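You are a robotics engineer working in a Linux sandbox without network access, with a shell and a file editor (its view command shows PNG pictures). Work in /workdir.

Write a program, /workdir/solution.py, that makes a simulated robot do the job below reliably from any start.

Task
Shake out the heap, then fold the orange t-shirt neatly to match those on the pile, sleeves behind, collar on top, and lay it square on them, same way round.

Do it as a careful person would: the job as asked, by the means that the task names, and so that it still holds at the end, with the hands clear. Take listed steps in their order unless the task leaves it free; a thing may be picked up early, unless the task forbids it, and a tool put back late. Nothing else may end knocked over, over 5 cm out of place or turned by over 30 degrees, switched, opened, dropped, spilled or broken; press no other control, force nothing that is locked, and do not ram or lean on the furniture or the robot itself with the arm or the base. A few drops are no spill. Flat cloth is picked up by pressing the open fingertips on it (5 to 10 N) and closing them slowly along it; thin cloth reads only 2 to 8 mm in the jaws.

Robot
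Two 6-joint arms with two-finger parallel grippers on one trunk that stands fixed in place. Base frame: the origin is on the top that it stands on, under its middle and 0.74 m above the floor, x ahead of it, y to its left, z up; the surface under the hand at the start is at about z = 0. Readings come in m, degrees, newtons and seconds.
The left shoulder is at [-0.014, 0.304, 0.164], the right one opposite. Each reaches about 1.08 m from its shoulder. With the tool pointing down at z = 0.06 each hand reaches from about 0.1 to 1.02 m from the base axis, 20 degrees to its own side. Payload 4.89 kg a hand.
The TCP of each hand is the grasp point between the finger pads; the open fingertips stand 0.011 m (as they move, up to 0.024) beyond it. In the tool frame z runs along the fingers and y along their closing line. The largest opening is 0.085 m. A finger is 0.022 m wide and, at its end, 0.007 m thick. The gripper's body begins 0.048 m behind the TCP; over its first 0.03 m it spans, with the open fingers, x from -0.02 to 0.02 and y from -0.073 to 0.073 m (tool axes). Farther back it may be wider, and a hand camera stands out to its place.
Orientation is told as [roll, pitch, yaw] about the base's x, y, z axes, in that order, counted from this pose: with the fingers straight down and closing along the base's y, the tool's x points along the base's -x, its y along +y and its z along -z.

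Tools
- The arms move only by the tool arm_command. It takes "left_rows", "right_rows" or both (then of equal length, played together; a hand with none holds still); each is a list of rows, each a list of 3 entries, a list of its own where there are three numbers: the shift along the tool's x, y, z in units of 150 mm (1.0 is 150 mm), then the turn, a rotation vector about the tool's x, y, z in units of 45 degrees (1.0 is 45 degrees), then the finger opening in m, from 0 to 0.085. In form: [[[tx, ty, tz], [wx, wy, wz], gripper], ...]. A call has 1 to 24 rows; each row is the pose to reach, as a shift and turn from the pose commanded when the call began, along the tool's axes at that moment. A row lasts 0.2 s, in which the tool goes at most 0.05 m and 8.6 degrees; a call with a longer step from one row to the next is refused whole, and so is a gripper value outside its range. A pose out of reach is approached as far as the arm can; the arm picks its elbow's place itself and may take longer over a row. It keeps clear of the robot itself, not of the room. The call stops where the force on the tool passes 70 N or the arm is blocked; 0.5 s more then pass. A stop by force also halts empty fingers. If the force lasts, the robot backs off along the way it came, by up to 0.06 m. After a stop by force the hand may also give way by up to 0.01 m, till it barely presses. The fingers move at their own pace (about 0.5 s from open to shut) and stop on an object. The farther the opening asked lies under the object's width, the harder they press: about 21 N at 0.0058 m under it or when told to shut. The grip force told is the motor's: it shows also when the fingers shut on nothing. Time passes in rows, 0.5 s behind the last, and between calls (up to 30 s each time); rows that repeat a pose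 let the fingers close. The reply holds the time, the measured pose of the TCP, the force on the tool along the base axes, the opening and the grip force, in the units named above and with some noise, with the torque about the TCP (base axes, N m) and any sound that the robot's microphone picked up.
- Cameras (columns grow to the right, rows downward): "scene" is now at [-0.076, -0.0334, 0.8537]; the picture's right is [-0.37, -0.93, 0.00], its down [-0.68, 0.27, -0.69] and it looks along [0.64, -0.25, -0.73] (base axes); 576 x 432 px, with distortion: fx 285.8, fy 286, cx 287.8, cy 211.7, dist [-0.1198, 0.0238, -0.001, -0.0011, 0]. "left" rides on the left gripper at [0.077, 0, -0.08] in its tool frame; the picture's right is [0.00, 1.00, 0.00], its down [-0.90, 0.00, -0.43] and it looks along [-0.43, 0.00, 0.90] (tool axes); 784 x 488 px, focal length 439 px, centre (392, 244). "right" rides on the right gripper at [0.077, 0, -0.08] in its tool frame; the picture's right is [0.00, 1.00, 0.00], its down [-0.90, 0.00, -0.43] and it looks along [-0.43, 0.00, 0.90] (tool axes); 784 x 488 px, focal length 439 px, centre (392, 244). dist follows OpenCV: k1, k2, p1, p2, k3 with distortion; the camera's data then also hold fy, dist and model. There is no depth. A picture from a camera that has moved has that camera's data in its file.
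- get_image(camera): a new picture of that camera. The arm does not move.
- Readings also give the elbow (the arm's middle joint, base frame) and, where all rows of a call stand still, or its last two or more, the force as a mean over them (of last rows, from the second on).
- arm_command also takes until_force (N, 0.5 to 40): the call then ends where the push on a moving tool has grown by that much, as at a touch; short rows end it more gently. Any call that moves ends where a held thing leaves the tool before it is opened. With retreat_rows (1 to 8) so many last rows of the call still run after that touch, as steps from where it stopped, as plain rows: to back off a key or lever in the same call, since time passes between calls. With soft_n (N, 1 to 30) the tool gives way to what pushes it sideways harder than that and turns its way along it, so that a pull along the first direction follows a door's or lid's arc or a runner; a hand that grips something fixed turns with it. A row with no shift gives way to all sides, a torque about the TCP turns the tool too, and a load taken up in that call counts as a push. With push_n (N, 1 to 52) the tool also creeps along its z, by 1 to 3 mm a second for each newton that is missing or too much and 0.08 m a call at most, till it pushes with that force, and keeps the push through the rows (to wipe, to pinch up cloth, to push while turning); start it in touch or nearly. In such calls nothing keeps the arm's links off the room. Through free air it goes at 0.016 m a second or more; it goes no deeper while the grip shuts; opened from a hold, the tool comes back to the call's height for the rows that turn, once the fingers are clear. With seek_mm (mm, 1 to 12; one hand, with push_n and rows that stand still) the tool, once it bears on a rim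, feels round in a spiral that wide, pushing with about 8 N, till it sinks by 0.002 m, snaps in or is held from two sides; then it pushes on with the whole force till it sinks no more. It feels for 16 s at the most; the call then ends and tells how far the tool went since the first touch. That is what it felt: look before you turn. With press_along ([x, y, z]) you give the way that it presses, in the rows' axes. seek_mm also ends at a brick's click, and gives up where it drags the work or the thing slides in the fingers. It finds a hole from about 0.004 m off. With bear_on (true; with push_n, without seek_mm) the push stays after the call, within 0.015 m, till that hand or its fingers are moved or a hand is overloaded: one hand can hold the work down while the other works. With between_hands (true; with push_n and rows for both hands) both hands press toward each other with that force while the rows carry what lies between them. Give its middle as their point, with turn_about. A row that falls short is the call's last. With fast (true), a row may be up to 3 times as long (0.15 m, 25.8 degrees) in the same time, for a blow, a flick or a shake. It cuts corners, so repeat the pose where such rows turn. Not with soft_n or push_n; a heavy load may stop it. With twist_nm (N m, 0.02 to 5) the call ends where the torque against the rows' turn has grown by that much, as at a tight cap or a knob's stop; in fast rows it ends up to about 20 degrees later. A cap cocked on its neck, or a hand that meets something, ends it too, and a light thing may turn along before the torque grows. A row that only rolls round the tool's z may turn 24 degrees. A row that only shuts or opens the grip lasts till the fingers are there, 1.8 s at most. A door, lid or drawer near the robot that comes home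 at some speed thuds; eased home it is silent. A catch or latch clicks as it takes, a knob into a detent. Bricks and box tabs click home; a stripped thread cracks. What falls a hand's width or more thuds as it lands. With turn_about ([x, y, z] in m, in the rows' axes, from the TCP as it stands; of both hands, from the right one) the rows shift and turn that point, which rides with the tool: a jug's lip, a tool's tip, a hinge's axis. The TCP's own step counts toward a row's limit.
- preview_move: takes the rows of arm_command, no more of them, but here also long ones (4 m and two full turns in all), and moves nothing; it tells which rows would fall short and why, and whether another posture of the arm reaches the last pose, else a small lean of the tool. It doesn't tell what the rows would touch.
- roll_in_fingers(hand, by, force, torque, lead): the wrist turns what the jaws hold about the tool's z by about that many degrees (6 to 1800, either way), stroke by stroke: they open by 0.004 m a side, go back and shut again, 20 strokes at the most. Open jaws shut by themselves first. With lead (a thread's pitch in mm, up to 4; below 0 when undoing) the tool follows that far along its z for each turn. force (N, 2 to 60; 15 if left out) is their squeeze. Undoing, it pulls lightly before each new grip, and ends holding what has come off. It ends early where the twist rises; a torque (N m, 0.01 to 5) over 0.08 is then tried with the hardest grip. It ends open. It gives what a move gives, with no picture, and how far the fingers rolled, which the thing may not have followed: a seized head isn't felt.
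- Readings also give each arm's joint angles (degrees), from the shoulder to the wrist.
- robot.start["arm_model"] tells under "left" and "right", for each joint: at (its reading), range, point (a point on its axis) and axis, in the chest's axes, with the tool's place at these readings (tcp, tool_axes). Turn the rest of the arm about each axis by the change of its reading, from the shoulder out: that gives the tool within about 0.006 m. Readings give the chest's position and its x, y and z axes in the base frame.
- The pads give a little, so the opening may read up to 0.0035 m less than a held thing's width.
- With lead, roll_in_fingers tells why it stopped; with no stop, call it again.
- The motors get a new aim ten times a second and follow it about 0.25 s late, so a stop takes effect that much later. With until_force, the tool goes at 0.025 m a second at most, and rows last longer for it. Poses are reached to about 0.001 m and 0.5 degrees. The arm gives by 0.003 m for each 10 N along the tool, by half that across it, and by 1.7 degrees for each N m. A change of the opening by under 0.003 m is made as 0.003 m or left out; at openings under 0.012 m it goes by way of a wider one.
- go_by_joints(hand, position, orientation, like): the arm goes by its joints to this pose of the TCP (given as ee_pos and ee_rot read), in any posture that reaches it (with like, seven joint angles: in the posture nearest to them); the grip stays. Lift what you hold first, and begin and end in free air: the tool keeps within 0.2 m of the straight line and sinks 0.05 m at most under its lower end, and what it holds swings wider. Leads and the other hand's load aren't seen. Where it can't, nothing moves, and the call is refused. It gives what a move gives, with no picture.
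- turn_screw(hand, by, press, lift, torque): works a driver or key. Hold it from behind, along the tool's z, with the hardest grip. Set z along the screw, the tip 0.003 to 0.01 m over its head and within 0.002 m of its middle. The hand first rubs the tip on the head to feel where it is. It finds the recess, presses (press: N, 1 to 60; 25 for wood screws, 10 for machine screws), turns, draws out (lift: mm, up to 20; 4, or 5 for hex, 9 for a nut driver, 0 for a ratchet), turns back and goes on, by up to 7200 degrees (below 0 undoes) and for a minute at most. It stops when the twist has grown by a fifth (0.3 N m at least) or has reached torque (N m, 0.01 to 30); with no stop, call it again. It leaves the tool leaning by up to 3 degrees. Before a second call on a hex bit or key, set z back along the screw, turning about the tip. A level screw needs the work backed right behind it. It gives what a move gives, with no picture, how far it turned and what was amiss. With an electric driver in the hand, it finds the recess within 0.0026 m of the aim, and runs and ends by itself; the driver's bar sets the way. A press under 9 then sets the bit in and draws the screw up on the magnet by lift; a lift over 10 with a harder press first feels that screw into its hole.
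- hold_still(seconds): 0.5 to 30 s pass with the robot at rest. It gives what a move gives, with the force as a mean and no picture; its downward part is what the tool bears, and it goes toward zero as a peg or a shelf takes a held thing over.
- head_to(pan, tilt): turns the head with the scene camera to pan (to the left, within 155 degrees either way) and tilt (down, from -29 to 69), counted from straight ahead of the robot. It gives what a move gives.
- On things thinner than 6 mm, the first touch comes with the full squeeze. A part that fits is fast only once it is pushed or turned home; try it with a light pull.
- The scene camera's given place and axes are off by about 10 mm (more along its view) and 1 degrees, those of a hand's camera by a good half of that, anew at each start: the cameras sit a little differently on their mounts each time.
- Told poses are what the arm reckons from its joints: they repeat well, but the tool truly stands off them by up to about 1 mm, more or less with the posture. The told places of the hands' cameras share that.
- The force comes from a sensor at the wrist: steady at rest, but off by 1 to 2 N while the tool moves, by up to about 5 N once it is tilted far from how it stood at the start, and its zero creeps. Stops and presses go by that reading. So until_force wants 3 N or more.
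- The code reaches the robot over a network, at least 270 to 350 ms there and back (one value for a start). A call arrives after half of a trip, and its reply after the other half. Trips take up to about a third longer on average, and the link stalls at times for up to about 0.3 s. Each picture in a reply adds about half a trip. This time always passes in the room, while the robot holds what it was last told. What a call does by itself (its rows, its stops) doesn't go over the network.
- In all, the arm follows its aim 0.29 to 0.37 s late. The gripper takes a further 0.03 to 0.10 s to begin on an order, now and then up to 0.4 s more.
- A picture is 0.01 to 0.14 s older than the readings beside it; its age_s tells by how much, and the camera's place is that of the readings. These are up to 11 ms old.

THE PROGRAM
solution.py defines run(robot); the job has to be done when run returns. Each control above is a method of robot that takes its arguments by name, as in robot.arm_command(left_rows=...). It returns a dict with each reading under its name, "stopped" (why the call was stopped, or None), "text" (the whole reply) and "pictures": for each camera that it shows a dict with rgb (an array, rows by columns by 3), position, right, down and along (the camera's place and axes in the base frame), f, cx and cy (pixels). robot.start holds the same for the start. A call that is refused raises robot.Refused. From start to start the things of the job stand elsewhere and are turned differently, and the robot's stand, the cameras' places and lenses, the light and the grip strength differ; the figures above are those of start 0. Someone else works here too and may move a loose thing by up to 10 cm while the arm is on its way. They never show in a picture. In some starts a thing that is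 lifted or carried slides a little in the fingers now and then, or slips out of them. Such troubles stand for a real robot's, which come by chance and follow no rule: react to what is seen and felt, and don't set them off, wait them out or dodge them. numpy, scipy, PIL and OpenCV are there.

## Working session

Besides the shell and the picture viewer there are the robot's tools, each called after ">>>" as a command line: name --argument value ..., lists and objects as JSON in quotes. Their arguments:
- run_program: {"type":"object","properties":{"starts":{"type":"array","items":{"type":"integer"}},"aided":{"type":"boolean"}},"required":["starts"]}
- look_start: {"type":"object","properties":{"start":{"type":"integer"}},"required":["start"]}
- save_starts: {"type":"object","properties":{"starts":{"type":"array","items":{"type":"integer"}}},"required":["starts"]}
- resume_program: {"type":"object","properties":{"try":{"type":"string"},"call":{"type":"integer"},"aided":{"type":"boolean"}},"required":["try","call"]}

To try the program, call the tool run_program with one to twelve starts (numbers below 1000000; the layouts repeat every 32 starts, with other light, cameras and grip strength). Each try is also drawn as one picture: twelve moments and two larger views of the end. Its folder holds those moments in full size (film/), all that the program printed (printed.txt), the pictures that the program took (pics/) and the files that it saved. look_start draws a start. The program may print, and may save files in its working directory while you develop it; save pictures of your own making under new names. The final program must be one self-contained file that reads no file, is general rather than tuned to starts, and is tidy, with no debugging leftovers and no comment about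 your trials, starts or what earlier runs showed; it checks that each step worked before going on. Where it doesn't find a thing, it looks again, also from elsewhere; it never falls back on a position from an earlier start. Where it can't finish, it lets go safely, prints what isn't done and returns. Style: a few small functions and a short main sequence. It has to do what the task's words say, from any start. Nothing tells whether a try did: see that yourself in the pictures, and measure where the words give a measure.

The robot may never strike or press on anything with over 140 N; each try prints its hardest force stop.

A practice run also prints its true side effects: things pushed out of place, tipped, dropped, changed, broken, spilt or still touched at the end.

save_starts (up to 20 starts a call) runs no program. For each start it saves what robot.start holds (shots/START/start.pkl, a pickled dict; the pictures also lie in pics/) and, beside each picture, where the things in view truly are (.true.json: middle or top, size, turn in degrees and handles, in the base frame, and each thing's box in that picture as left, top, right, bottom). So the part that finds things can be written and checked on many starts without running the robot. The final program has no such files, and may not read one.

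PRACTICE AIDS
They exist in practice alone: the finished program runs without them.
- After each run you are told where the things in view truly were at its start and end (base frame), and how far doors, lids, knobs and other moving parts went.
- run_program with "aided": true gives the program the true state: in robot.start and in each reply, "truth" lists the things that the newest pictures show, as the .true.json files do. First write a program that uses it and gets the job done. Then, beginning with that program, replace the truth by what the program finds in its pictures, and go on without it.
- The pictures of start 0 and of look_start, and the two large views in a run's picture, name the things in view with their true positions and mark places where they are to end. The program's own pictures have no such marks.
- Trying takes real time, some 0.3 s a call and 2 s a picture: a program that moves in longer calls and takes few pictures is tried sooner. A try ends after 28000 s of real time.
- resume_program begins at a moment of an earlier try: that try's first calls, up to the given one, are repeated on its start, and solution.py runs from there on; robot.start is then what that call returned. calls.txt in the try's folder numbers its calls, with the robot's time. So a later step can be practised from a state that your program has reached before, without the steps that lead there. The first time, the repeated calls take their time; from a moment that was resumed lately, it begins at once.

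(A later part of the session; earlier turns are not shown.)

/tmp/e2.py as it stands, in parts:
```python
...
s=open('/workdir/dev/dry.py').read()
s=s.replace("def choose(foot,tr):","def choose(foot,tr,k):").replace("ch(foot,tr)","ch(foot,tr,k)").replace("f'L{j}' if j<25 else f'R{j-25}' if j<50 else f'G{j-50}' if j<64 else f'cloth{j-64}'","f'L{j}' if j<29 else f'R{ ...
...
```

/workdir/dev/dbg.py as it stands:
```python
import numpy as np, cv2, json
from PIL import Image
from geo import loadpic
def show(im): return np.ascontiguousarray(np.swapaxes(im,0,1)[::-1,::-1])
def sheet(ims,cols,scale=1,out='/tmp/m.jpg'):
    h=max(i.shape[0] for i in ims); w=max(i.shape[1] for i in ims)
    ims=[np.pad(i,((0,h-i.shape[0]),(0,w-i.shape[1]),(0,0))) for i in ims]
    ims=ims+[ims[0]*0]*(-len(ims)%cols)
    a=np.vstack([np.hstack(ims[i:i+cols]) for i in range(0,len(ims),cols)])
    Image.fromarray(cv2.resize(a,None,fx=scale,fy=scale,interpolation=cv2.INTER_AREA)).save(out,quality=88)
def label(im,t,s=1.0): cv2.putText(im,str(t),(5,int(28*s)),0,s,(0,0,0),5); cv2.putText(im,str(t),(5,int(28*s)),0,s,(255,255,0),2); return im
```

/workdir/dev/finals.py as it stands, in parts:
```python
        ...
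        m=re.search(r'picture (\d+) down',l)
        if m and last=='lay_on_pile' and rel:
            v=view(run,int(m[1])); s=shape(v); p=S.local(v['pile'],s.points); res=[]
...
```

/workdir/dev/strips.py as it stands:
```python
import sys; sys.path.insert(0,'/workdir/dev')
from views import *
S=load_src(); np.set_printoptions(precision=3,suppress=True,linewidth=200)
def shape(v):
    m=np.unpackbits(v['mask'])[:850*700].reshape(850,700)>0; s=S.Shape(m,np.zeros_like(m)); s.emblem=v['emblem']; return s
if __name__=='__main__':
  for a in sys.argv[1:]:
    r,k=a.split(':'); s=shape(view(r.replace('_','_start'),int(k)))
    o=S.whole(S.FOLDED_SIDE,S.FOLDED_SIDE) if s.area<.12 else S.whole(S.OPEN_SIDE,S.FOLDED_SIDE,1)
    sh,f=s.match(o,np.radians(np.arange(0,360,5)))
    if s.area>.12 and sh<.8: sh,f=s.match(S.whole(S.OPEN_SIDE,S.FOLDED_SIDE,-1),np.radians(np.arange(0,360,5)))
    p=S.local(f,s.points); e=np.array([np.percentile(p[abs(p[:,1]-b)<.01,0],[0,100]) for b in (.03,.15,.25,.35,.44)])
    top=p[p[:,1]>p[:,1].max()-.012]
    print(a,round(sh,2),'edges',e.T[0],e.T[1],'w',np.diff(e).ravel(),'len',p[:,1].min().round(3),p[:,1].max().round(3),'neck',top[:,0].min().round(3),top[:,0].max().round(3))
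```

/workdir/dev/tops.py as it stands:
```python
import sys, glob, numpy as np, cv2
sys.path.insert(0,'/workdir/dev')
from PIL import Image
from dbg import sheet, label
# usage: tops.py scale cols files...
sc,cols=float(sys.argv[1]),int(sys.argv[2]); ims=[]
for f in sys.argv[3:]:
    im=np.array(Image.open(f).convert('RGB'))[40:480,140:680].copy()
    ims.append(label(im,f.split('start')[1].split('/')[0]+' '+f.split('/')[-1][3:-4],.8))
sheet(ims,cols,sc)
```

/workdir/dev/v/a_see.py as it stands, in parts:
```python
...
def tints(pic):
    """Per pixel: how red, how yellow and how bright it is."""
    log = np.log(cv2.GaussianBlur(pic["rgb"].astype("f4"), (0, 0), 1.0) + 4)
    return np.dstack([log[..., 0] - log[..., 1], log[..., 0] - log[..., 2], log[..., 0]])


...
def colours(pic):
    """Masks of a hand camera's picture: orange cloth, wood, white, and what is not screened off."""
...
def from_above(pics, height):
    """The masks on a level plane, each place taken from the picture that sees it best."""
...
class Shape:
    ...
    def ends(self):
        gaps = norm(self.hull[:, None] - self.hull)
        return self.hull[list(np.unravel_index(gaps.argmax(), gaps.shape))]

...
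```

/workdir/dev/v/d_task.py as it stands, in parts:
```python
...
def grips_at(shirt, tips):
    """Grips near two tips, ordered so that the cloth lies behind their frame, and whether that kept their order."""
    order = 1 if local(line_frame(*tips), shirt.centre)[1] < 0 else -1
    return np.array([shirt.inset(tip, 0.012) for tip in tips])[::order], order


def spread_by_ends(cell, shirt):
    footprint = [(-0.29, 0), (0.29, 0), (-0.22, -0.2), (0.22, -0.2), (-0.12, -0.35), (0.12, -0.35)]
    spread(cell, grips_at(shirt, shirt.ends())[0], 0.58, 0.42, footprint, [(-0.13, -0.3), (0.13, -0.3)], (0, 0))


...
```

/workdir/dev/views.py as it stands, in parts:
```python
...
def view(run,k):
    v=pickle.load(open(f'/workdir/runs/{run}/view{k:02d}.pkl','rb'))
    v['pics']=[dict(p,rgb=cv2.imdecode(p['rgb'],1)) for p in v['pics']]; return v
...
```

```bash
cd /workdir; python3 dev/finals.py 012; for s in 198 205 208 212 218 236 241 243 248 251 193 226; do echo "== $s $(tail -1 runs/012_start$s/log.txt)"; grep -E '>> |!! ' runs/012_start$s/log.txt | grep -v let_go | sed 's/.*\] //; s/>> //; s/spread_by_//' | cut -c1-40 | tr '\n' ';' | cut -c1-1500; echo; done
```

```text
== 198 [ 5420 1345 #476] end
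dangle;dangle;ends;!! pinch a hand met something;!! ends a hand met something;ends;!! pinch the shirt has been moved;!! ends the shirt has been moved;ends;!! pinch the shirt has been moved;!! ends the shirt has been moved;ends;!! pinch the fingers found no cloth;!! ends the fingers found no cloth;ends;!! pinch the shirt has been moved;!! ends the shirt has been moved;ends;!! pinch the fingers found no cloth;!! ends the fingers found no cloth;ends;!! pinch a hand met something;!! ends a hand met something;ends;!! pinch a hand met something;!! ends a hand met something;ends;!! pinch a hand met something;!! ends a hand met something;ends;!! pinch the fingers found no cloth;!! ends the fingers found no cloth;ends;!! pinch the shirt has been moved;!! ends the shirt has been moved;ends;!! pinch the fingers found no cloth;!! ends the fingers found no cloth;ends;!! pinch the fingers found no cloth;!! ends the fingers found no cloth;ends;!! pinch the shirt has been moved;!! ends the shirt has been moved;ends;!! pinch the shirt has been moved;!! ends the shirt has been moved;ends;!! pinch the shirt has been moved;!! ends the shirt has been moved;ends;!! pinch the fingers found no cloth;!! ends the fingers found no cloth;ends;!! pinch the fingers found no cloth;!! ends the fingers found no cloth;ends;!! pinch the fingers found no cloth;!! ends the fingers found no cloth;ends;!! pinch the fingers found no cloth;!! ends the fingers found no cloth;ends;!! pinch the fingers found no cloth;!

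== 205 [ 5070  811 #259] end
dangle;dangle;ends;shoulders;side;shoulders;side;shoulders;turn_over;fold_side;!! fold_side the shirt did not come down;side;shoulders;side;turn_over;fold_side;fold_across;lay_on_pile;check_stack;

== 208 [ 5279  799 #249] end
dangle;dangle;ends;dangle;dangle;ends;shoulders;side;shoulders;turn_over;fold_side;!! fold_side the shirt did not come down;side;turn_over;fold_side;fold_across;lay_on_pile;check_stack;

== 212 [ 4530  659 #222] end
dangle;dangle;dangle;dangle;ends;side;shoulders;side;shoulders;side;turn_over;fold_side;fold_across;lay_on_pile;check_stack;

== 218 [ 5547  716 #244] end
dangle;dangle;dangle;dangle;dangle;dangle;dangle;ends;dangle;ends;side;!! pinch the fingers found no cloth;!! side the fingers found no cloth;side;!! pinch the fingers found no cloth;!! side the fingers found no cloth;side;!! pinch the fingers found no cloth;!! side the fingers found no cloth;side;!! pinch the fingers found no cloth;!! side the fingers found no cloth;

== 236 [ 4178  586 #196] end
dangle;dangle;ends;side;side;side;turn_over;fold_side;!! fold_side the shirt did not come down;side;turn_over;fold_side;fold_across;lay_on_pile;check_stack;

== 241 [ 3715  517 #166] end
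dangle;dangle;ends;side;side;shoulders;turn_over;fold_side;fold_across;lay_on_pile;check_stack;

== 243 [ 3910  552 #183] end
dangle;dangle;ends;side;side;side;shoulders;turn_over;fold_side;fold_across;lay_on_pile;check_stack;

== 248 [ 4725  720 #232] end
dangle;dangle;ends;shoulders;side;shoulders;side;turn_over;fold_side;!! fold_side the shirt did not come down;side;shoulders;turn_over;fold_side;!! fold_side the shirt did not come down;side;shoulders;turn_over;fold_side;!! fold_side the shirt did not come down;

== 251 [ 3147  465 #157] end
dangle;dangle;ends;side;shoulders;side;turn_over;fold_side;fold_across;lay_on_pile;check_stack;

== 193 [ 5342  816 #282] end
turn_over;fold_side;fold_across;lay_on_pile;check_stack;!! check_stack the shirt does not lie sq;dangle;dangle;ends;shoulders;side;shoulders;side;side;turn_over;fold_side;fold_across;lay_on_pile;check_stack;

== 226 [ 1652  215 #73] end
turn_over;fold_side;fold_across;lay_on_pile;check_stack;
```

```bash
cd /workdir; sed -i "s/if m and last=='lay_on_pile' and rel:/if m and (last=='check_stack' or last=='lay_on_pile' and rel):/" dev/finals.py; python3 dev/finals.py 012; cat dev/crop.py
```

```text
012_start193 7 pile [0.205 0.225] med [0.105 0.109 0.109 0.137] out [0.002 0.007 0.007 0.003] emb [-0.006  0.085] turn 3.0 fill 0.96
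012_start193 22 pile [0.206 0.224] med [0.111 0.111 0.108 0.124] out [0.002 0.007 0.006 0.011] emb [-0.012  0.066] turn 2.0 fill 0.98
012_start205 20 pile [0.204 0.224] med [0.109 0.097 0.107 0.125] out [0.005 0.004 0.008 0.004] emb [-0.013  0.066] turn -2.0 fill 0.98
012_start208 19 pile [0.205 0.225] med [0.099 0.108 0.107 0.13 ] out [0.002 0.003 0.005 0.003] emb [-0.006  0.047] turn 0.0 fill 0.98
012_start212 17 pile [0.203 0.224] med [0.108 0.104 0.11  0.12 ] out [0.005 0.003 0.008 0.009] emb [0.007 0.047] turn -4.0 fill 0.95
012_start226 7 pile [0.203 0.225] med [0.118 0.112 0.115 0.123] out [0.005 0.011 0.011 0.005] emb [0.005 0.042] turn 0.0 fill 0.96
012_start236 16 pile [0.203 0.222] med [0.101 0.11  0.106 0.13 ] out [0.008 0.008 0.003 0.011] emb [-0.004  0.07 ] turn 0.0 fill 0.96
012_start241 13 pile [0.203 0.224] med [0.097 0.107 0.105 0.122] out [0.002 0.007 0.005 0.012] emb [0.    0.067] turn 1.0 fill 0.97
012_start243 14 pile [0.204 0.221] med [0.104 0.104 0.105 0.125] out [0.014 0.006 0.003 0.01 ] emb [-0.012  0.066] turn -1.0 fill 0.95
012_start251 13 pile [0.206 0.225] med [0.115 0.099 0.109 0.125] out [0.008 0.004 0.005 0.009] emb [-0.012  0.051] turn -3.0 fill 0.97
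012_193:7:.056 012_193:22:.056 012_205:20:.056 012_208:19:.056 012_212:17:.056 012_226:7:.056 012_236:16:.056 012_241:13:.056 012_243:14:.056 012_251:13:.056
import sys; sys.path.insert(0,'/workdir/dev')
from strips import *
from dbg import sheet,label
# usage: crop.py scale cols run:k[:height] ...   rectified crops, 5 cm ticks
def crop(run,k,h=None,wide=.17,half=.17,res=.0008):
    if k<0: k+=1+len(glob.glob(f'/workdir/runs/{run}/view*.pkl'))
    v=view(run,k); s=shape(v); on=v['pile'] is not None and S.norm(s.centre-v['pile'][:2])<.08
    f,sz=s.rectangle(v['pile'][2] if on else S.heading(s.emblem-s.centre) if s.emblem is not None else .7)
    if on: f=v['pile']
    elif sz[0]>sz[1]*1.3: f[2]+=np.pi/2
    if s.area>.085: half=wide=.3
    g=np.stack(np.meshgrid(np.arange(-wide,wide,res*wide/.17),np.arange(half,-half,-res*wide/.17)),-1); P=S.place(f,g.reshape(-1,2)).reshape(g.shape)
    best=np.zeros(g.shape[:2]); out=np.zeros((*best.shape,3),'u1')
    for pic in v['pics']:
        rays=np.dstack([P,np.full(best.shape,h or v['height'])])-pic['position']; d=rays@pic['along']
        u,w=((pic[c]+pic['f']*(rays@pic[x])/d).astype('f4') for c,x in (('cx','right'),('cy','down')))
        q=cv2.remap(S.colours(dict(pic,blind=[]))[3].astype('f4'),u,w,1)/(1+S.norm(rays[...,:2])); out[q>best]=cv2.remap(pic['rgb'],u,w,1)[q>best]; best=np.maximum(best,q)
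    to=lambda p: np.round((np.array(p)*[1,-1]+[wide,half])/(res*wide/.17)).astype('i4')
    for x in np.arange(-.3,.31,.05):
        for y in np.arange(-.3,.31,.05): cv2.circle(out,to([x,y]),1,(0,0,0),-1)
    if s.area<.085: cv2.rectangle(out,to([-.1075,-.122]),to([.1075,.122]),(0,0,255),1)
    return label(out,f"{run.split('start')[1]}:{k} {sz[0]:.3f}x{sz[1]:.3f}",.7)
if __name__=='__main__':
    ims=[]
    for a in sys.argv[3:]:
        r,k,*h=a.split(':')
        try: ims.append(crop(r.replace('_','_start'),int(k),*map(float,h)))
        except Exception as e: print(a,repr(e))
    sheet(ims,int(sys.argv[2]),float(sys.argv[1]))
```

```bash
cd /workdir; python3 dev/crop.py 1 4 012_193:7:.056 012_193:22:.056 012_205:20:.056 012_208:19:.056 012_212:17:.056 012_226:7:.056 012_236:16:.056 012_241:13:.056 012_243:14:.056 012_251:13:.056 012_251:1:.041
```

```text
(no output)
```

View /tmp/m.jpg

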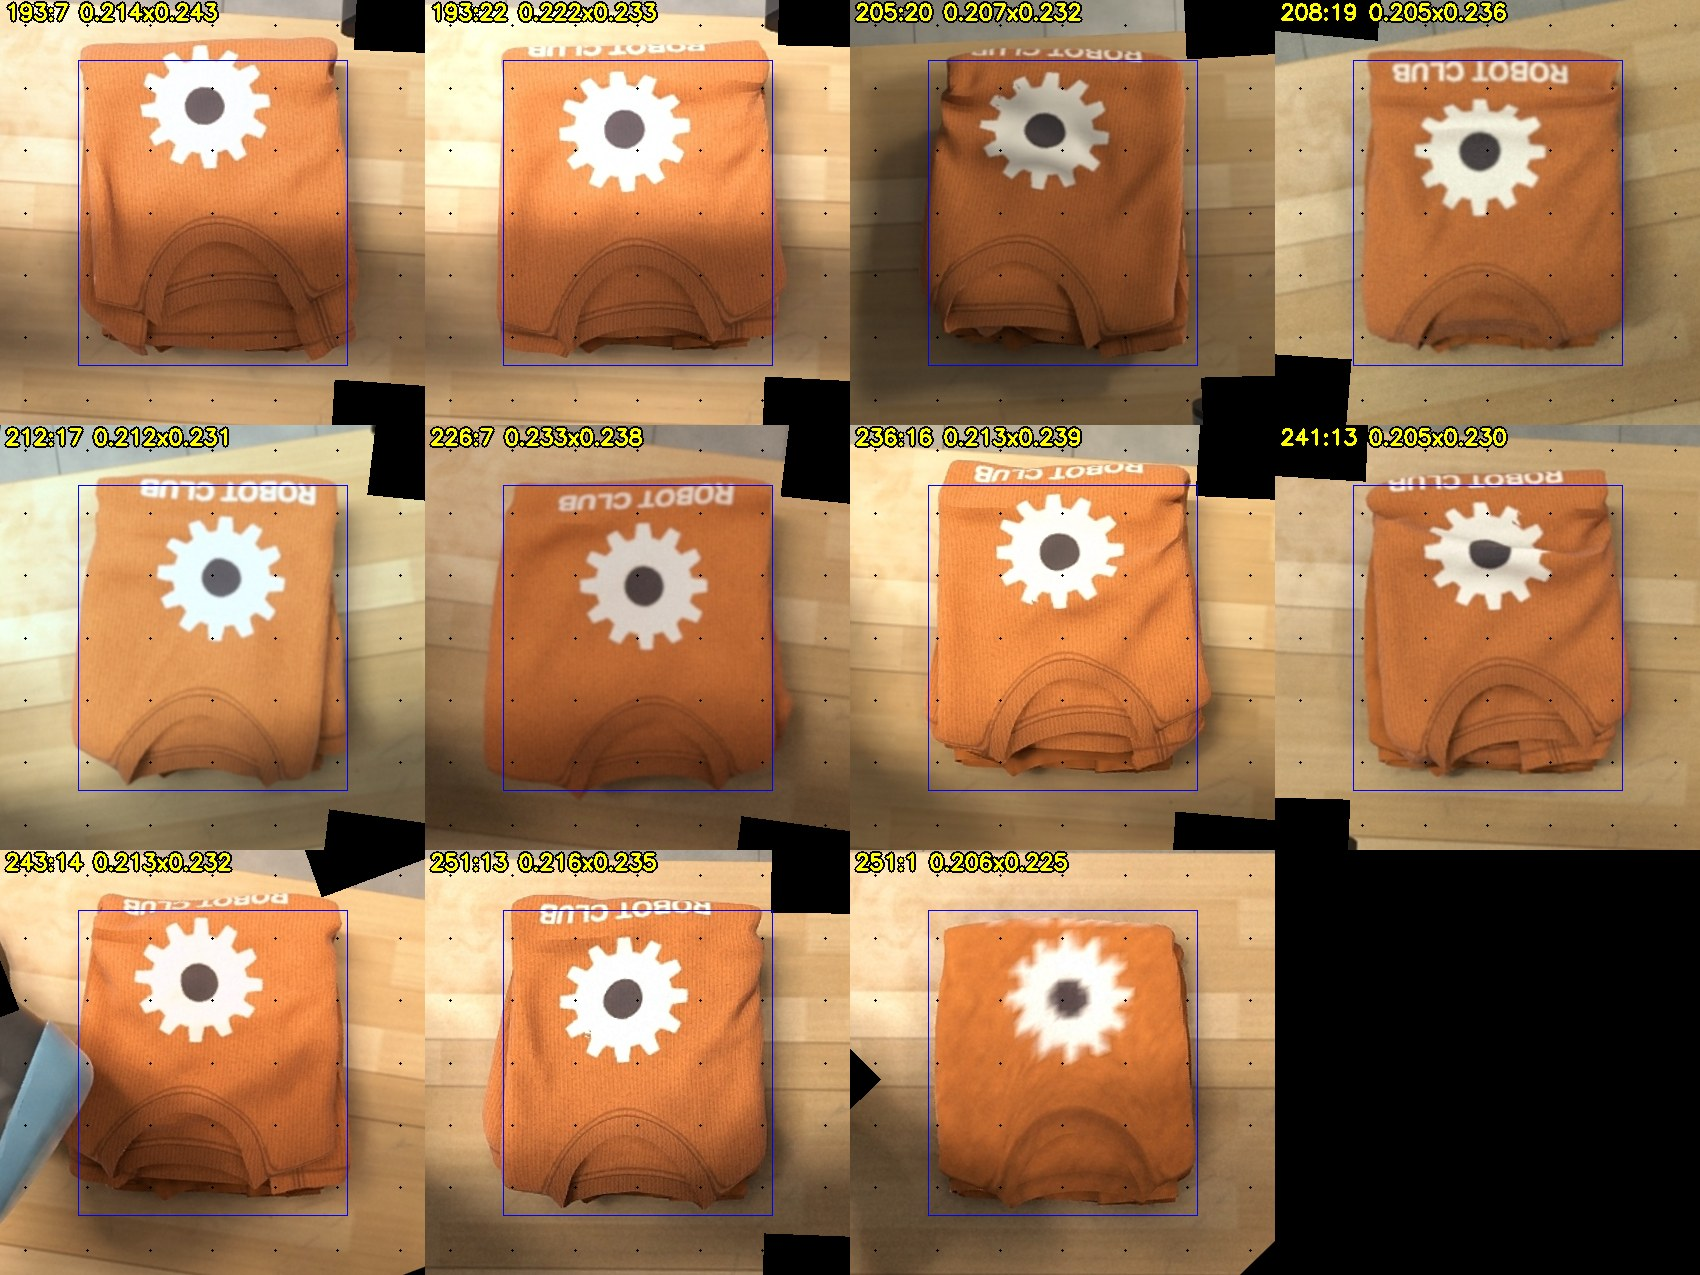

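```bash
cd /workdir; head -75 runs/012_start198/log.txt | cut -c1-260; ls runs/012_start198/top0[1-8]*; python3 dev/tops.py .6 4 runs/012_start198/top0[1-8]*
```

```text
[   36   17 #10] find_table [ 0.865 -0.21   0.785] 
[   49   26 #12] picture 1 down 1
[   49   26 #12]   truth
[   49   26 #12] look_down Shape(area 0.044 c [0.219 0.243] emb [0.264 0.274]) 
[   49   26 #12] rectangle ([0.219 0.244 0.623], [0.203 0.221]) 
[   58   30 #15] picture 2 look 2
[   58   30 #15]   truth
[   58   30 #15] side 8.1
[   58   30 #15] look Shape(area 0.032 c [ 0.45  -0.105] emb None) 
[   58   30 #15] open_sides () 
[   58   30 #15] >> dangle
[   62   30 #15] choose ((6, 3), [0.    0.001 0.    0.007 0.009 0.009]) 
[   62   30 #15] plan (0, (19, 2, 6)) 
[   81   41 #18] aim [0. 0.] [-0. -0.]
[  182   46 #20] take_from_top True l[0.401 0.34  0.485][45. -0. -0.] F[-0.  0.  1.] w0.0853 r[ 0.449 -0.104  0.067][93.  0. -0.] F[-0.  0.  1.] w0.0044
[  460   59 #23] release l[0.4  0.34 0.42][45.  0. -0.] F[-0.  1.  0.] w0.0853 r[ 0.614 -0.091  0.014][90. 20.  0.] F[-1.  1.  1.] w0.0041
[  523   77 #33] picture 3 look 4
[  523   77 #33]   truth
[  523   77 #33] side 6.33
[  523   77 #33] look Shape(area 0.044 c [ 0.478 -0.089] emb None) 
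[  523   77 #33] open_sides () 
[  523   77 #33] >> dangle
[  524   77 #33] choose ((6, 3), [0.009 0.009 0.009 0.    0.    0.   ]) 
[  524   77 #33] plan (0, (19, 2, 6)) 
[  532   84 #35] aim [0. 0.] [ 0.008 -0.004]
[  611   93 #37]   shut 10 r 0deg w0.0041
[  611   93 #37] pinch  l[0.4   0.341 0.42 ][45. -0. -0.] F[-0.  0.  0.] w0.0853 r[ 0.364 -0.128  0.002][16. -0. -0.] F[-0. -2. 13.] w0.0041
[  792  106 #40] release l[0.4   0.339 0.42 ][45.  0.  0.] F[-0.  0.  0.] w0.0853 r[0.311 0.055 0.015][ 8. -4. 21.] F[-1.  0. -0.] w0.0037
[  849  115 #45] picture 4 look 2
[  849  115 #45]   truth
[  849  115 #45] side 3.35
[  849  115 #45] look Shape(area 0.068 c [ 0.358 -0.207] emb None) 
[  849  115 #45] open_sides () 
[  849  115 #45] >> spread_by_ends
[  852  115 #45] choose ((6, 3), [0. 0. 0. 0. 0. 0.]) 
[  856  115 #45] choose ((6, 3), [0.037 0.037 0.037 0.037 0.172 0.1  ]) 
[  858  115 #45] plan (8, (19, 2, 6)) 
[  881  134 #49] aim [-0.024 -0.   ] [-0. -0.]
[  933  139 #51]   shut 10 l 0deg w0.0 r 9deg w0.0031
[ 1081  144 #54]   call: stopped in row 1 (left hand): the force on the tool passed its limit at 70 N (the readings are from after the stop); the commanded pose is now the measured one model 0.011 k47 l[ 0.302  0.084 -0.001][94. -0.  0.] F[-1.  0.  3.] w0.0 r[
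[ 1081  144 #54] !! pinch a hand met something
[ 1081  144 #54] !! spread_by_ends a hand met something
[ 1081  144 #54] >> let_go
[ 1082  144 #54] release l[ 0.302  0.084 -0.001][94. -0.  0.] F[-1.  0.  3.] w0.0 r[ 0.357 -0.458  0.003][94.  0. -9.] F[-0. -0.  4.] w0.0031
[ 1134  148 #56] let_go  l[ 0.302  0.084 -0.001][94.  0.  0.] F[0. 0. 0.] w0.0853 r[ 0.354 -0.46   0.132][94. -2. -7.] F[0. 0. 1.] w0.0299
[ 1145  154 #59] picture 5 look 2
[ 1145  154 #59]   truth
[ 1145  154 #59] side 3.3
[ 1145  154 #59] look Shape(area 0.067 c [ 0.357 -0.205] emb None) 
[ 1145  154 #59] open_sides () 
[ 1145  154 #59] >> spread_by_ends
[ 1148  154 #59] choose ((6, 3), [0. 0. 0. 0. 0. 0.]) 
[ 1151  154 #59] choose ((6, 3), [0.037 0.037 0.037 0.037 0.264 0.311]) 
[ 1152  154 #59] plan (0, (19, 2, 6)) 
[ 1173  171 #62] !! pinch the shirt has been moved
[ 1173  171 #62] !! spread_by_ends the shirt has been moved
[ 1173  171 #62] >> let_go
[ 1173  171 #62] let_go  l[0.316 0.084 0.132][-85.   0.   0.] F[-0.  0.  1.] w0.0853 r[ 0.359 -0.45   0.131][-85.   0.  -2.] F[-0.  1.  0.] w0.0853
[ 1185  179 #66] picture 6 look 2
[ 1185  179 #66]   truth
[ 1185  179 #66] side 3.22
[ 1185  179 #66] look Shape(area 0.066 c [ 0.357 -0.205] emb None) 
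[ 1185  179 #66] open_sides () 
[ 1185  179 #66] >> spread_by_ends
[ 1189  179 #66] choose ((6, 3), [0. 0. 0. 0. 0. 0.]) 
[ 1192  179 #66] choose ((6, 3), [0.037 0.118 0.037 0.039 0.096 0.037]) 
[ 1193  179 #66] plan (0, (19, 2, 6)) 
[ 1208  196 #69] !! pinch the shirt has been moved
[ 1208  196 #69] !! spread_by_ends the shirt has been moved
[ 1208  196 #69] >> let_go
[ 1208  196 #69] let_go  l[0.319 0.084 0.132][-86.  -0.   0.] F[-0.  0. -0.] w0.0853 r[ 0.36  -0.45   0.132][-85.   0.  -2.] F[-0.  0.  0.] w0.0853
[ 1221  205 #73] picture 7 look 2
[ 1221  205 #73]   truth
[ 1221  205 #73] side 3.14
[ 1221  205 #73] look Shape(area 0.067 c [ 0.357 -0.205] emb None) 
runs/012_start198/top01_down.png
runs/012_start198/top02_look.png
runs/012_start198/top03_look.png
runs/012_start198/top04_look.png
runs/012_start198/top05_look.png
runs/012_start198/top06_look.png
runs/012_start198/top07_look.png
runs/012_start198/top08_look.png
```

View /tmp/m.jpg

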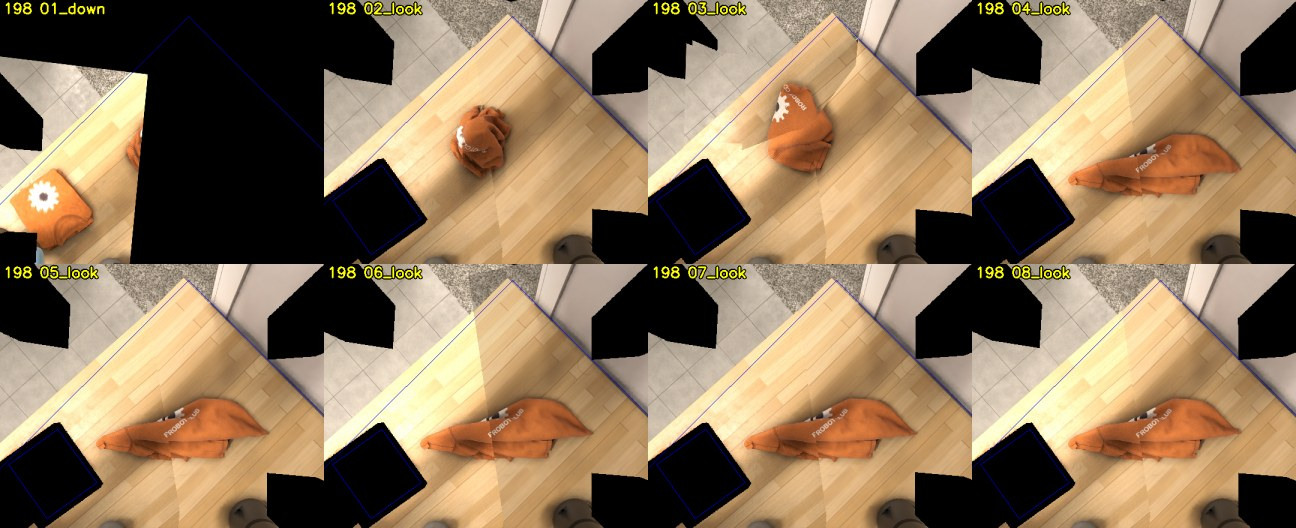

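```bash
cd /workdir; cat dev/views.py; cat > /tmp/t.py <<'E'
import sys; sys.path.insert(0,'/workdir/dev')
from strips import *
from dbg import sheet,label
ims=[]
v=view('012_start198',4)
for p in v['pics']:
    c,w,wh,fr=S.colours(p); im=p['rgb'].copy(); e=c&~ndimage.binary_erosion(c); im[e]=(0,0,255); ims.append(im); print(p['cast'])
    t=S.tints(p)-p['cast']
    print('cloth',np.percentile(t[c],[2,50,98],axis=0).T,'wood',np.percentile(t[w],[2,50,98,99.8],axis=0).T)
sheet(ims,2,1)
E
sed -i '1a from scipy import ndimage' /tmp/t.py; python3 /tmp/t.py
```

```text
import sys, pickle; sys.path.insert(0,'/workdir/dev')
from lib import *
from dbg import sheet, label
# usage: views.py scale cols run:k[:i] | file ...
def view(run,k):
    v=pickle.load(open(f'/workdir/runs/{run}/view{k:02d}.pkl','rb'))
    v['pics']=[dict(p,rgb=cv2.imdecode(p['rgb'],1)) for p in v['pics']]; return v
if __name__=='__main__':
    ims=[]
    for a in sys.argv[3:]:
        if ':' in a:
            r,k,*i=a.split(':'); r=r.replace('_','_start'); k=int(k)
            if k<0: k+=1+len(glob.glob(f'/workdir/runs/{r}/view*.pkl'))
            im=view(r,k)['pics'][int(i[0]) if i else 0]['rgb']
        else: im=cv2.resize(np.array(Image.open(a).convert('RGB')),(784,488))
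        ims.append(label(im.copy(),a[-24:],.8))
    sheet(ims,int(sys.argv[2]),float(sys.argv[1]))
[0.098 0.188 0.   ]
cloth [[0.383 0.501 0.577]
 [0.751 1.045 1.218]
 [4.55  5.123 5.511]] wood [[-0.023  0.105  0.203  0.321]
 [ 0.176  0.339  0.52   0.654]
 [ 4.636  5.415  5.554  5.556]]
[0.076 0.15  0.   ]
cloth [[0.405 0.518 0.597]
 [0.775 1.08  1.233]
 [4.54  5.131 5.361]] wood [[0.059 0.146 0.215 0.336]
 [0.236 0.424 0.564 0.688]
 [4.228 5.272 5.494 5.504]]
```

View /tmp/m.jpg

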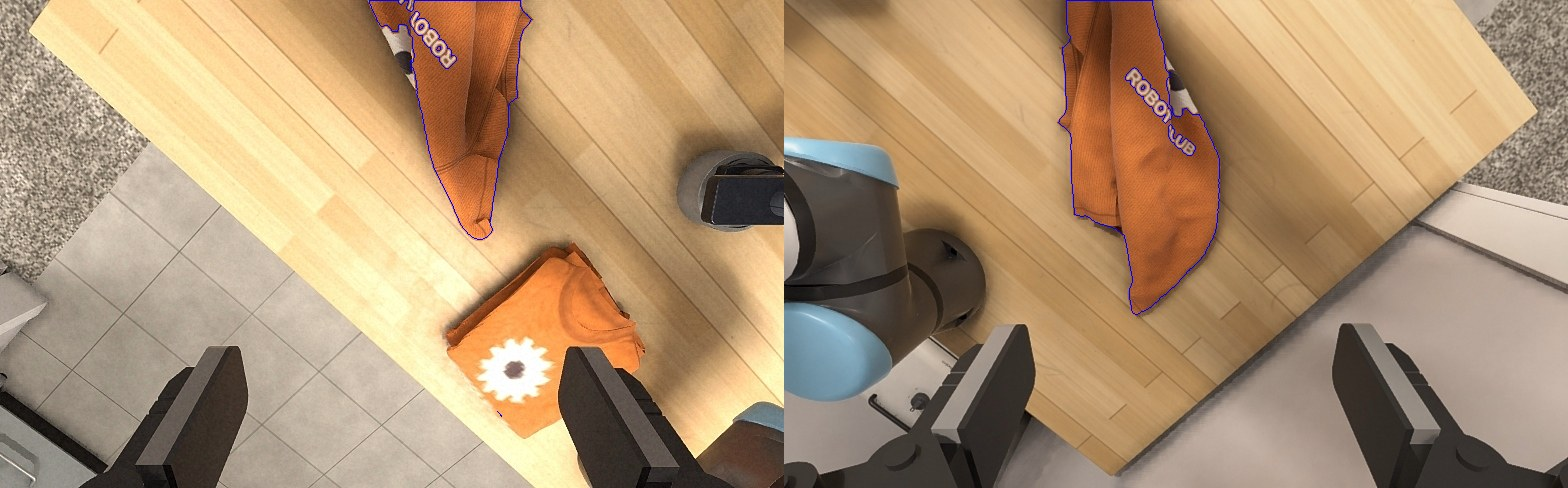

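```bash
cd /workdir; cat > /tmp/t.py <<'E'
import sys; sys.path.insert(0,'/workdir/dev')
from strips import *
from dbg import *
from scipy import ndimage
ims=[]
for k in (4,5):
  v=view('012_start198',k); s=shape(v)
  print(s.ends(), S.grips_at(s,s.ends())[0], [p['position'] for p in v['pics']], v['pile'])
  im=np.zeros((*s.field.shape,3),'u1'); im[s.field>0]=(255,120,0)
  cloth,wood,white,seen=S.from_above(v['pics'],.006); im[white]=255; im[wood&(s.field<=0)]=(90,70,40)
  ims.append(show(im))
sheet(ims,2,1)
E
python3 /tmp/t.py; grep -nE "shut|aim|call:" runs/012_start198/log.txt | cut -c1-400 | head -40; ls runs/012_start198/pics | head -30
```

```text
[[ 0.312  0.096]
 [ 0.354 -0.474]] [[ 0.356 -0.458]
 [ 0.318  0.086]] [array([ 0.401, -0.059,  0.591]), array([ 0.42 , -0.199,  0.594])] [0.219 0.244 0.623]
[[ 0.312  0.096]
 [ 0.354 -0.47 ]] [[ 0.36  -0.45 ]
 [ 0.316  0.084]] [array([ 0.399, -0.059,  0.592]), array([ 0.422, -0.201,  0.594])] [0.219 0.244 0.623]
14:[   81   41 #18] aim [0. 0.] [-0. -0.]
25:[  532   84 #35] aim [0. 0.] [ 0.008 -0.004]
26:[  611   93 #37]   shut 10 r 0deg w0.0041
38:[  881  134 #49] aim [-0.024 -0.   ] [-0. -0.]
39:[  933  139 #51]   shut 10 l 0deg w0.0 r 9deg w0.0031
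40:[ 1081  144 #54]   call: stopped in row 1 (left hand): the force on the tool passed its limit at 70 N (the readings are from after the stop); the commanded pose is now the measured one model 0.011 k47 l[ 0.302  0.084 -0.001][94. -0.  0.] F[-1.  0.  3.] w0.0 r[ 0.357 -0.458  0.003][94.  0. -9.] F[-0. -0.  4.] w0.0031
81:[ 1248  223 #77] aim [-0.024 -0.004] [-0. -0.]
82:[ 1265  229 #79]   shut 10 l 0deg w0.0 r 8deg w0.0041
83:[ 1305  234 #82]   shut 10 l 0deg w0.0
84:[ 1362  239 #85]   shut 10 l 0deg w0.0
112:[ 1486  296 #102] aim [-0.024 -0.   ] [-0. -0.]
113:[ 1517  301 #104]   shut 10 l 0deg w0.0 r 7deg w0.0041
114:[ 1581  306 #107]   shut 10 l 0deg w0.0
115:[ 1631  311 #110]   shut 10 l 0deg w0.0
130:[ 1711  341 #120] aim [-0.02  -0.004] [-0. -0.]
131:[ 1747  346 #122]   shut 10 l 0deg w0.0 r 7deg w0.0037
132:[ 1823  351 #125]   call: stopped in row 1 (left hand): the force on the tool passed its limit at 70 N (the readings are from after the stop); the commanded pose is now the measured one model 0.011 k47 l[ 0.302  0.082 -0.   ][94. -0.  0.] F[-0.  0.  1.] w0.0 r[ 0.36  -0.458  0.002][94.  0. -7.] F[0. 1. 2.] w0.0037
147:[ 1885  378 #134] aim [-0.024 -0.   ] [-0. -0.]
148:[ 1906  384 #136]   shut 10 l 0deg w0.0 r 8deg w0.0041
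149:[ 1956  389 #139]   call: stopped in row 1 (left hand): the force on the tool passed its limit at 70 N (the readings are from after the stop); the commanded pose is now the measured one model 0.013 k47 l[ 0.302  0.084 -0.002][94.  0.  0.] F[-1.  1.  0.] w0.0432 r[ 0.36  -0.452  0.003][95.  1. -8.] F[-0.  1.  3.] w0.0041
164:[ 2030  418 #149] aim [-0.024 -0.   ] [-0. -0.]
165:[ 2051  423 #151]   shut 10 l 0deg w0.0 r 8deg w0.0041
166:[ 2090  428 #154]   call: stopped in row 1 (left hand): the force on the tool passed its limit at 70 N (the readings are from after the stop); the commanded pose is now the measured one model 0.013 k47 l[0.302 0.084 0.   ][94.  0. -0.] F[ 0.  0. -1.] w0.0099 r[ 0.361 -0.448  0.003][94.  1. -8.] F[-0.  0.  3.] w0.0041
181:[ 2161  462 #166] aim [-0.024 -0.004] [-0. -0.]
182:[ 2193  467 #168]   shut 10 l 0deg w0.0 r 7deg w0.0041
183:[ 2261  472 #171]   shut 10 l 0deg w0.0
184:[ 2329  477 #174]   shut 10 l 0deg w0.0
212:[ 2442  534 #191] aim [-0.024 -0.   ] [-0. -0.]
213:[ 2476  539 #193]   shut 10 l 0deg w0.0 r 6deg w0.0041
214:[ 2546  544 #196]   shut 10 l 0deg w0.0
215:[ 2610  550 #199]   shut 10 l 0deg w0.0
230:[ 2681  579 #209] aim [-0.024 -0.   ] [-0. -0.]
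231:[ 2702  585 #211]   shut 10 l 0deg w0.0 r 7deg w0.0041
232:[ 2751  590 #214]   shut 10 l 0deg w0.0
233:[ 2804  595 #217]   shut 10 l 0deg w0.0
287:[ 2990  708 #248] aim [-0.024 -0.   ] [-0. -0.]
288:[ 3014  713 #250]   shut 10 l 0deg w0.0 r 8deg w0.0041
289:[ 3059  718 #253]   shut 10 l 0deg w0.0
290:[ 3150  724 #256]   shut 10 l 0deg w0.0
305:[ 3261  754 #266] aim [-0.024 -0.   ] [-0. -0.]
000_left.json
000_left.png
000_right.json
000_right.png
000_scene.json
000_scene.png
002_left.json
002_left.png
003_right.json
003_right.png
006_left.json
006_left.png
007_right.json
007_right.png
011_left.json
011_left.png
012_right.json
012_right.png
015_left.json
015_left.png
017_left.json
017_left.png
018_right.json
018_right.png
022_right.json
022_right.png
036_left.json
036_left.png
037_right.json
037_right.png
```

View /tmp/m.jpg

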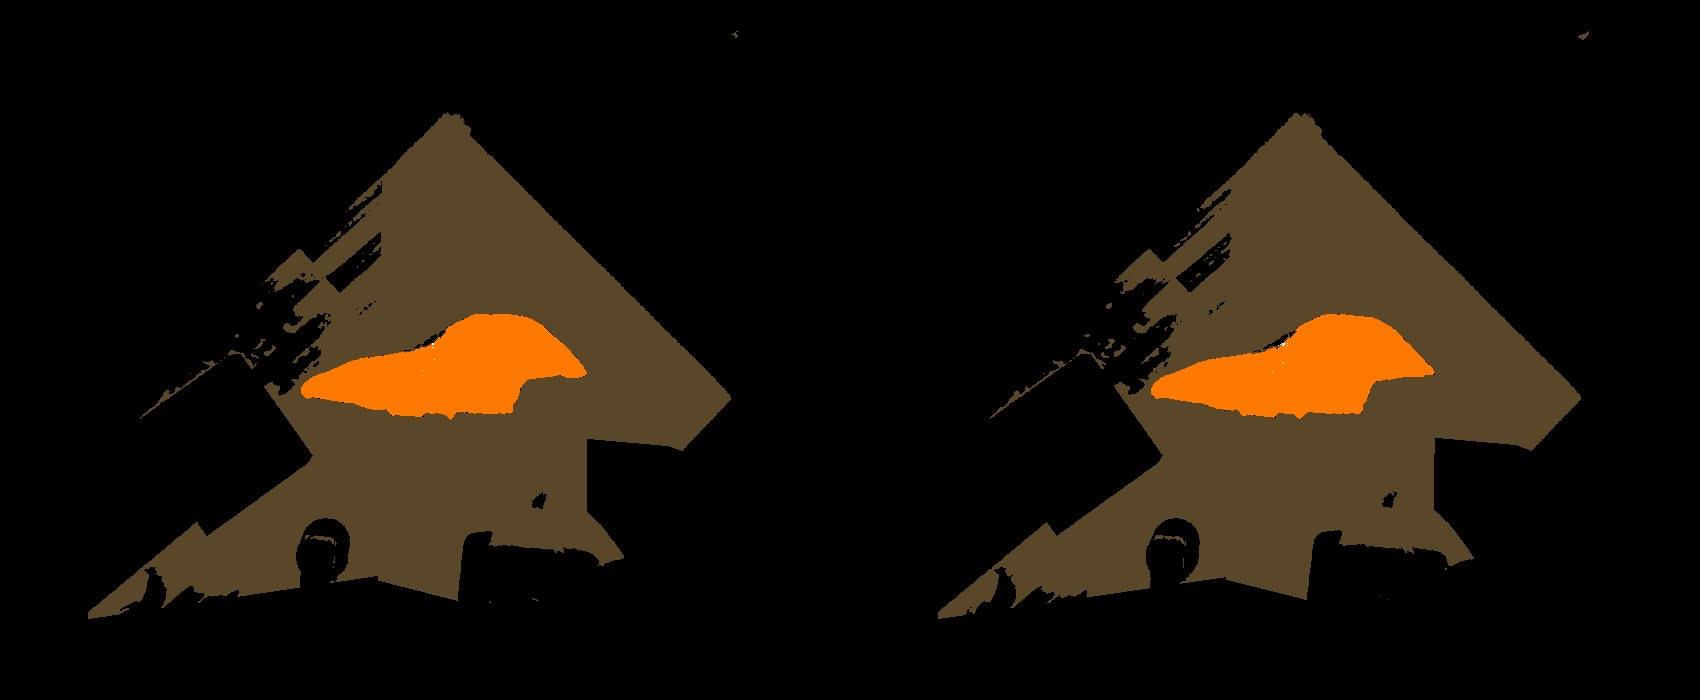

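```bash
cd /workdir; ls runs/012_start198/pics | grep png | sed -n 14,40p | tr '\n' ' '; sed -n 45,58p runs/012_start198/calls.txt | cut -c1-200
```

```text
036_left.png 037_right.png 040_left.png 042_left.png 045_right.png 058_left.png 059_right.png 063_left.png 064_right.png 075_left.png 076_right.png 080_left.png 084_left.png 085_right.png 089_left.png 093_left.png 094_right.png 098_left.png 099_right.png 114_left.png 115_right.png 119_left.png 122_left.png 123_right.png 127_left.png 128_right.png 142_left.png 45 115.7 s get_image
46 131.8 s arm_command
47 133.7 s arm_command
48 134.2 s get_image
49 134.8 s get_image
50 137.0 s arm_command
51 139.0 s arm_command
52 141.1 s arm_command
53 142.5 s arm_command
54 144.0 s arm_command
55 145.6 s arm_command
56 147.8 s arm_command
57 153.6 s arm_command
58 153.9 s get_image
```

```bash
cd /workdir; P=runs/012_start198/pics; python3 dev/views.py .8 2 $P/063_left.png $P/080_left.png $P/089_left.png $P/098_left.png; cat $P/063_left.json | tr -d ' \n'; echo;  cat $P/080_left.json | tr -d ' \n'; echo; cat $P/098_left.json | tr -d ' \n'
```

```text
{"position":[0.3241,0.0097,0.2378],"right":[-0.9978,-0.0664,0.0042],"down":[-0.0582,0.9013,0.4291],"along":[-0.0324,0.4279,-0.9033],"f":438.7,"cx":392.0,"cy":244.0,"age_s":0.106}
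{"position":[0.31,0.1608,0.2372],"right":[0.9964,0.0845,-0.0005],"down":[0.0764,-0.8981,0.4332],"along":[0.0361,-0.4318,-0.9012],"f":438.7,"cx":392.0,"cy":244.0,"age_s":0.126}
{"position":[0.3245,0.0101,0.2377],"right":[-0.9968,-0.0797,-0.0009],"down":[-0.0725,0.9021,0.4254],"along":[-0.033,0.4242,-0.905],"f":438.7,"cx":392.0,"cy":244.0,"age_s":0.116}
```

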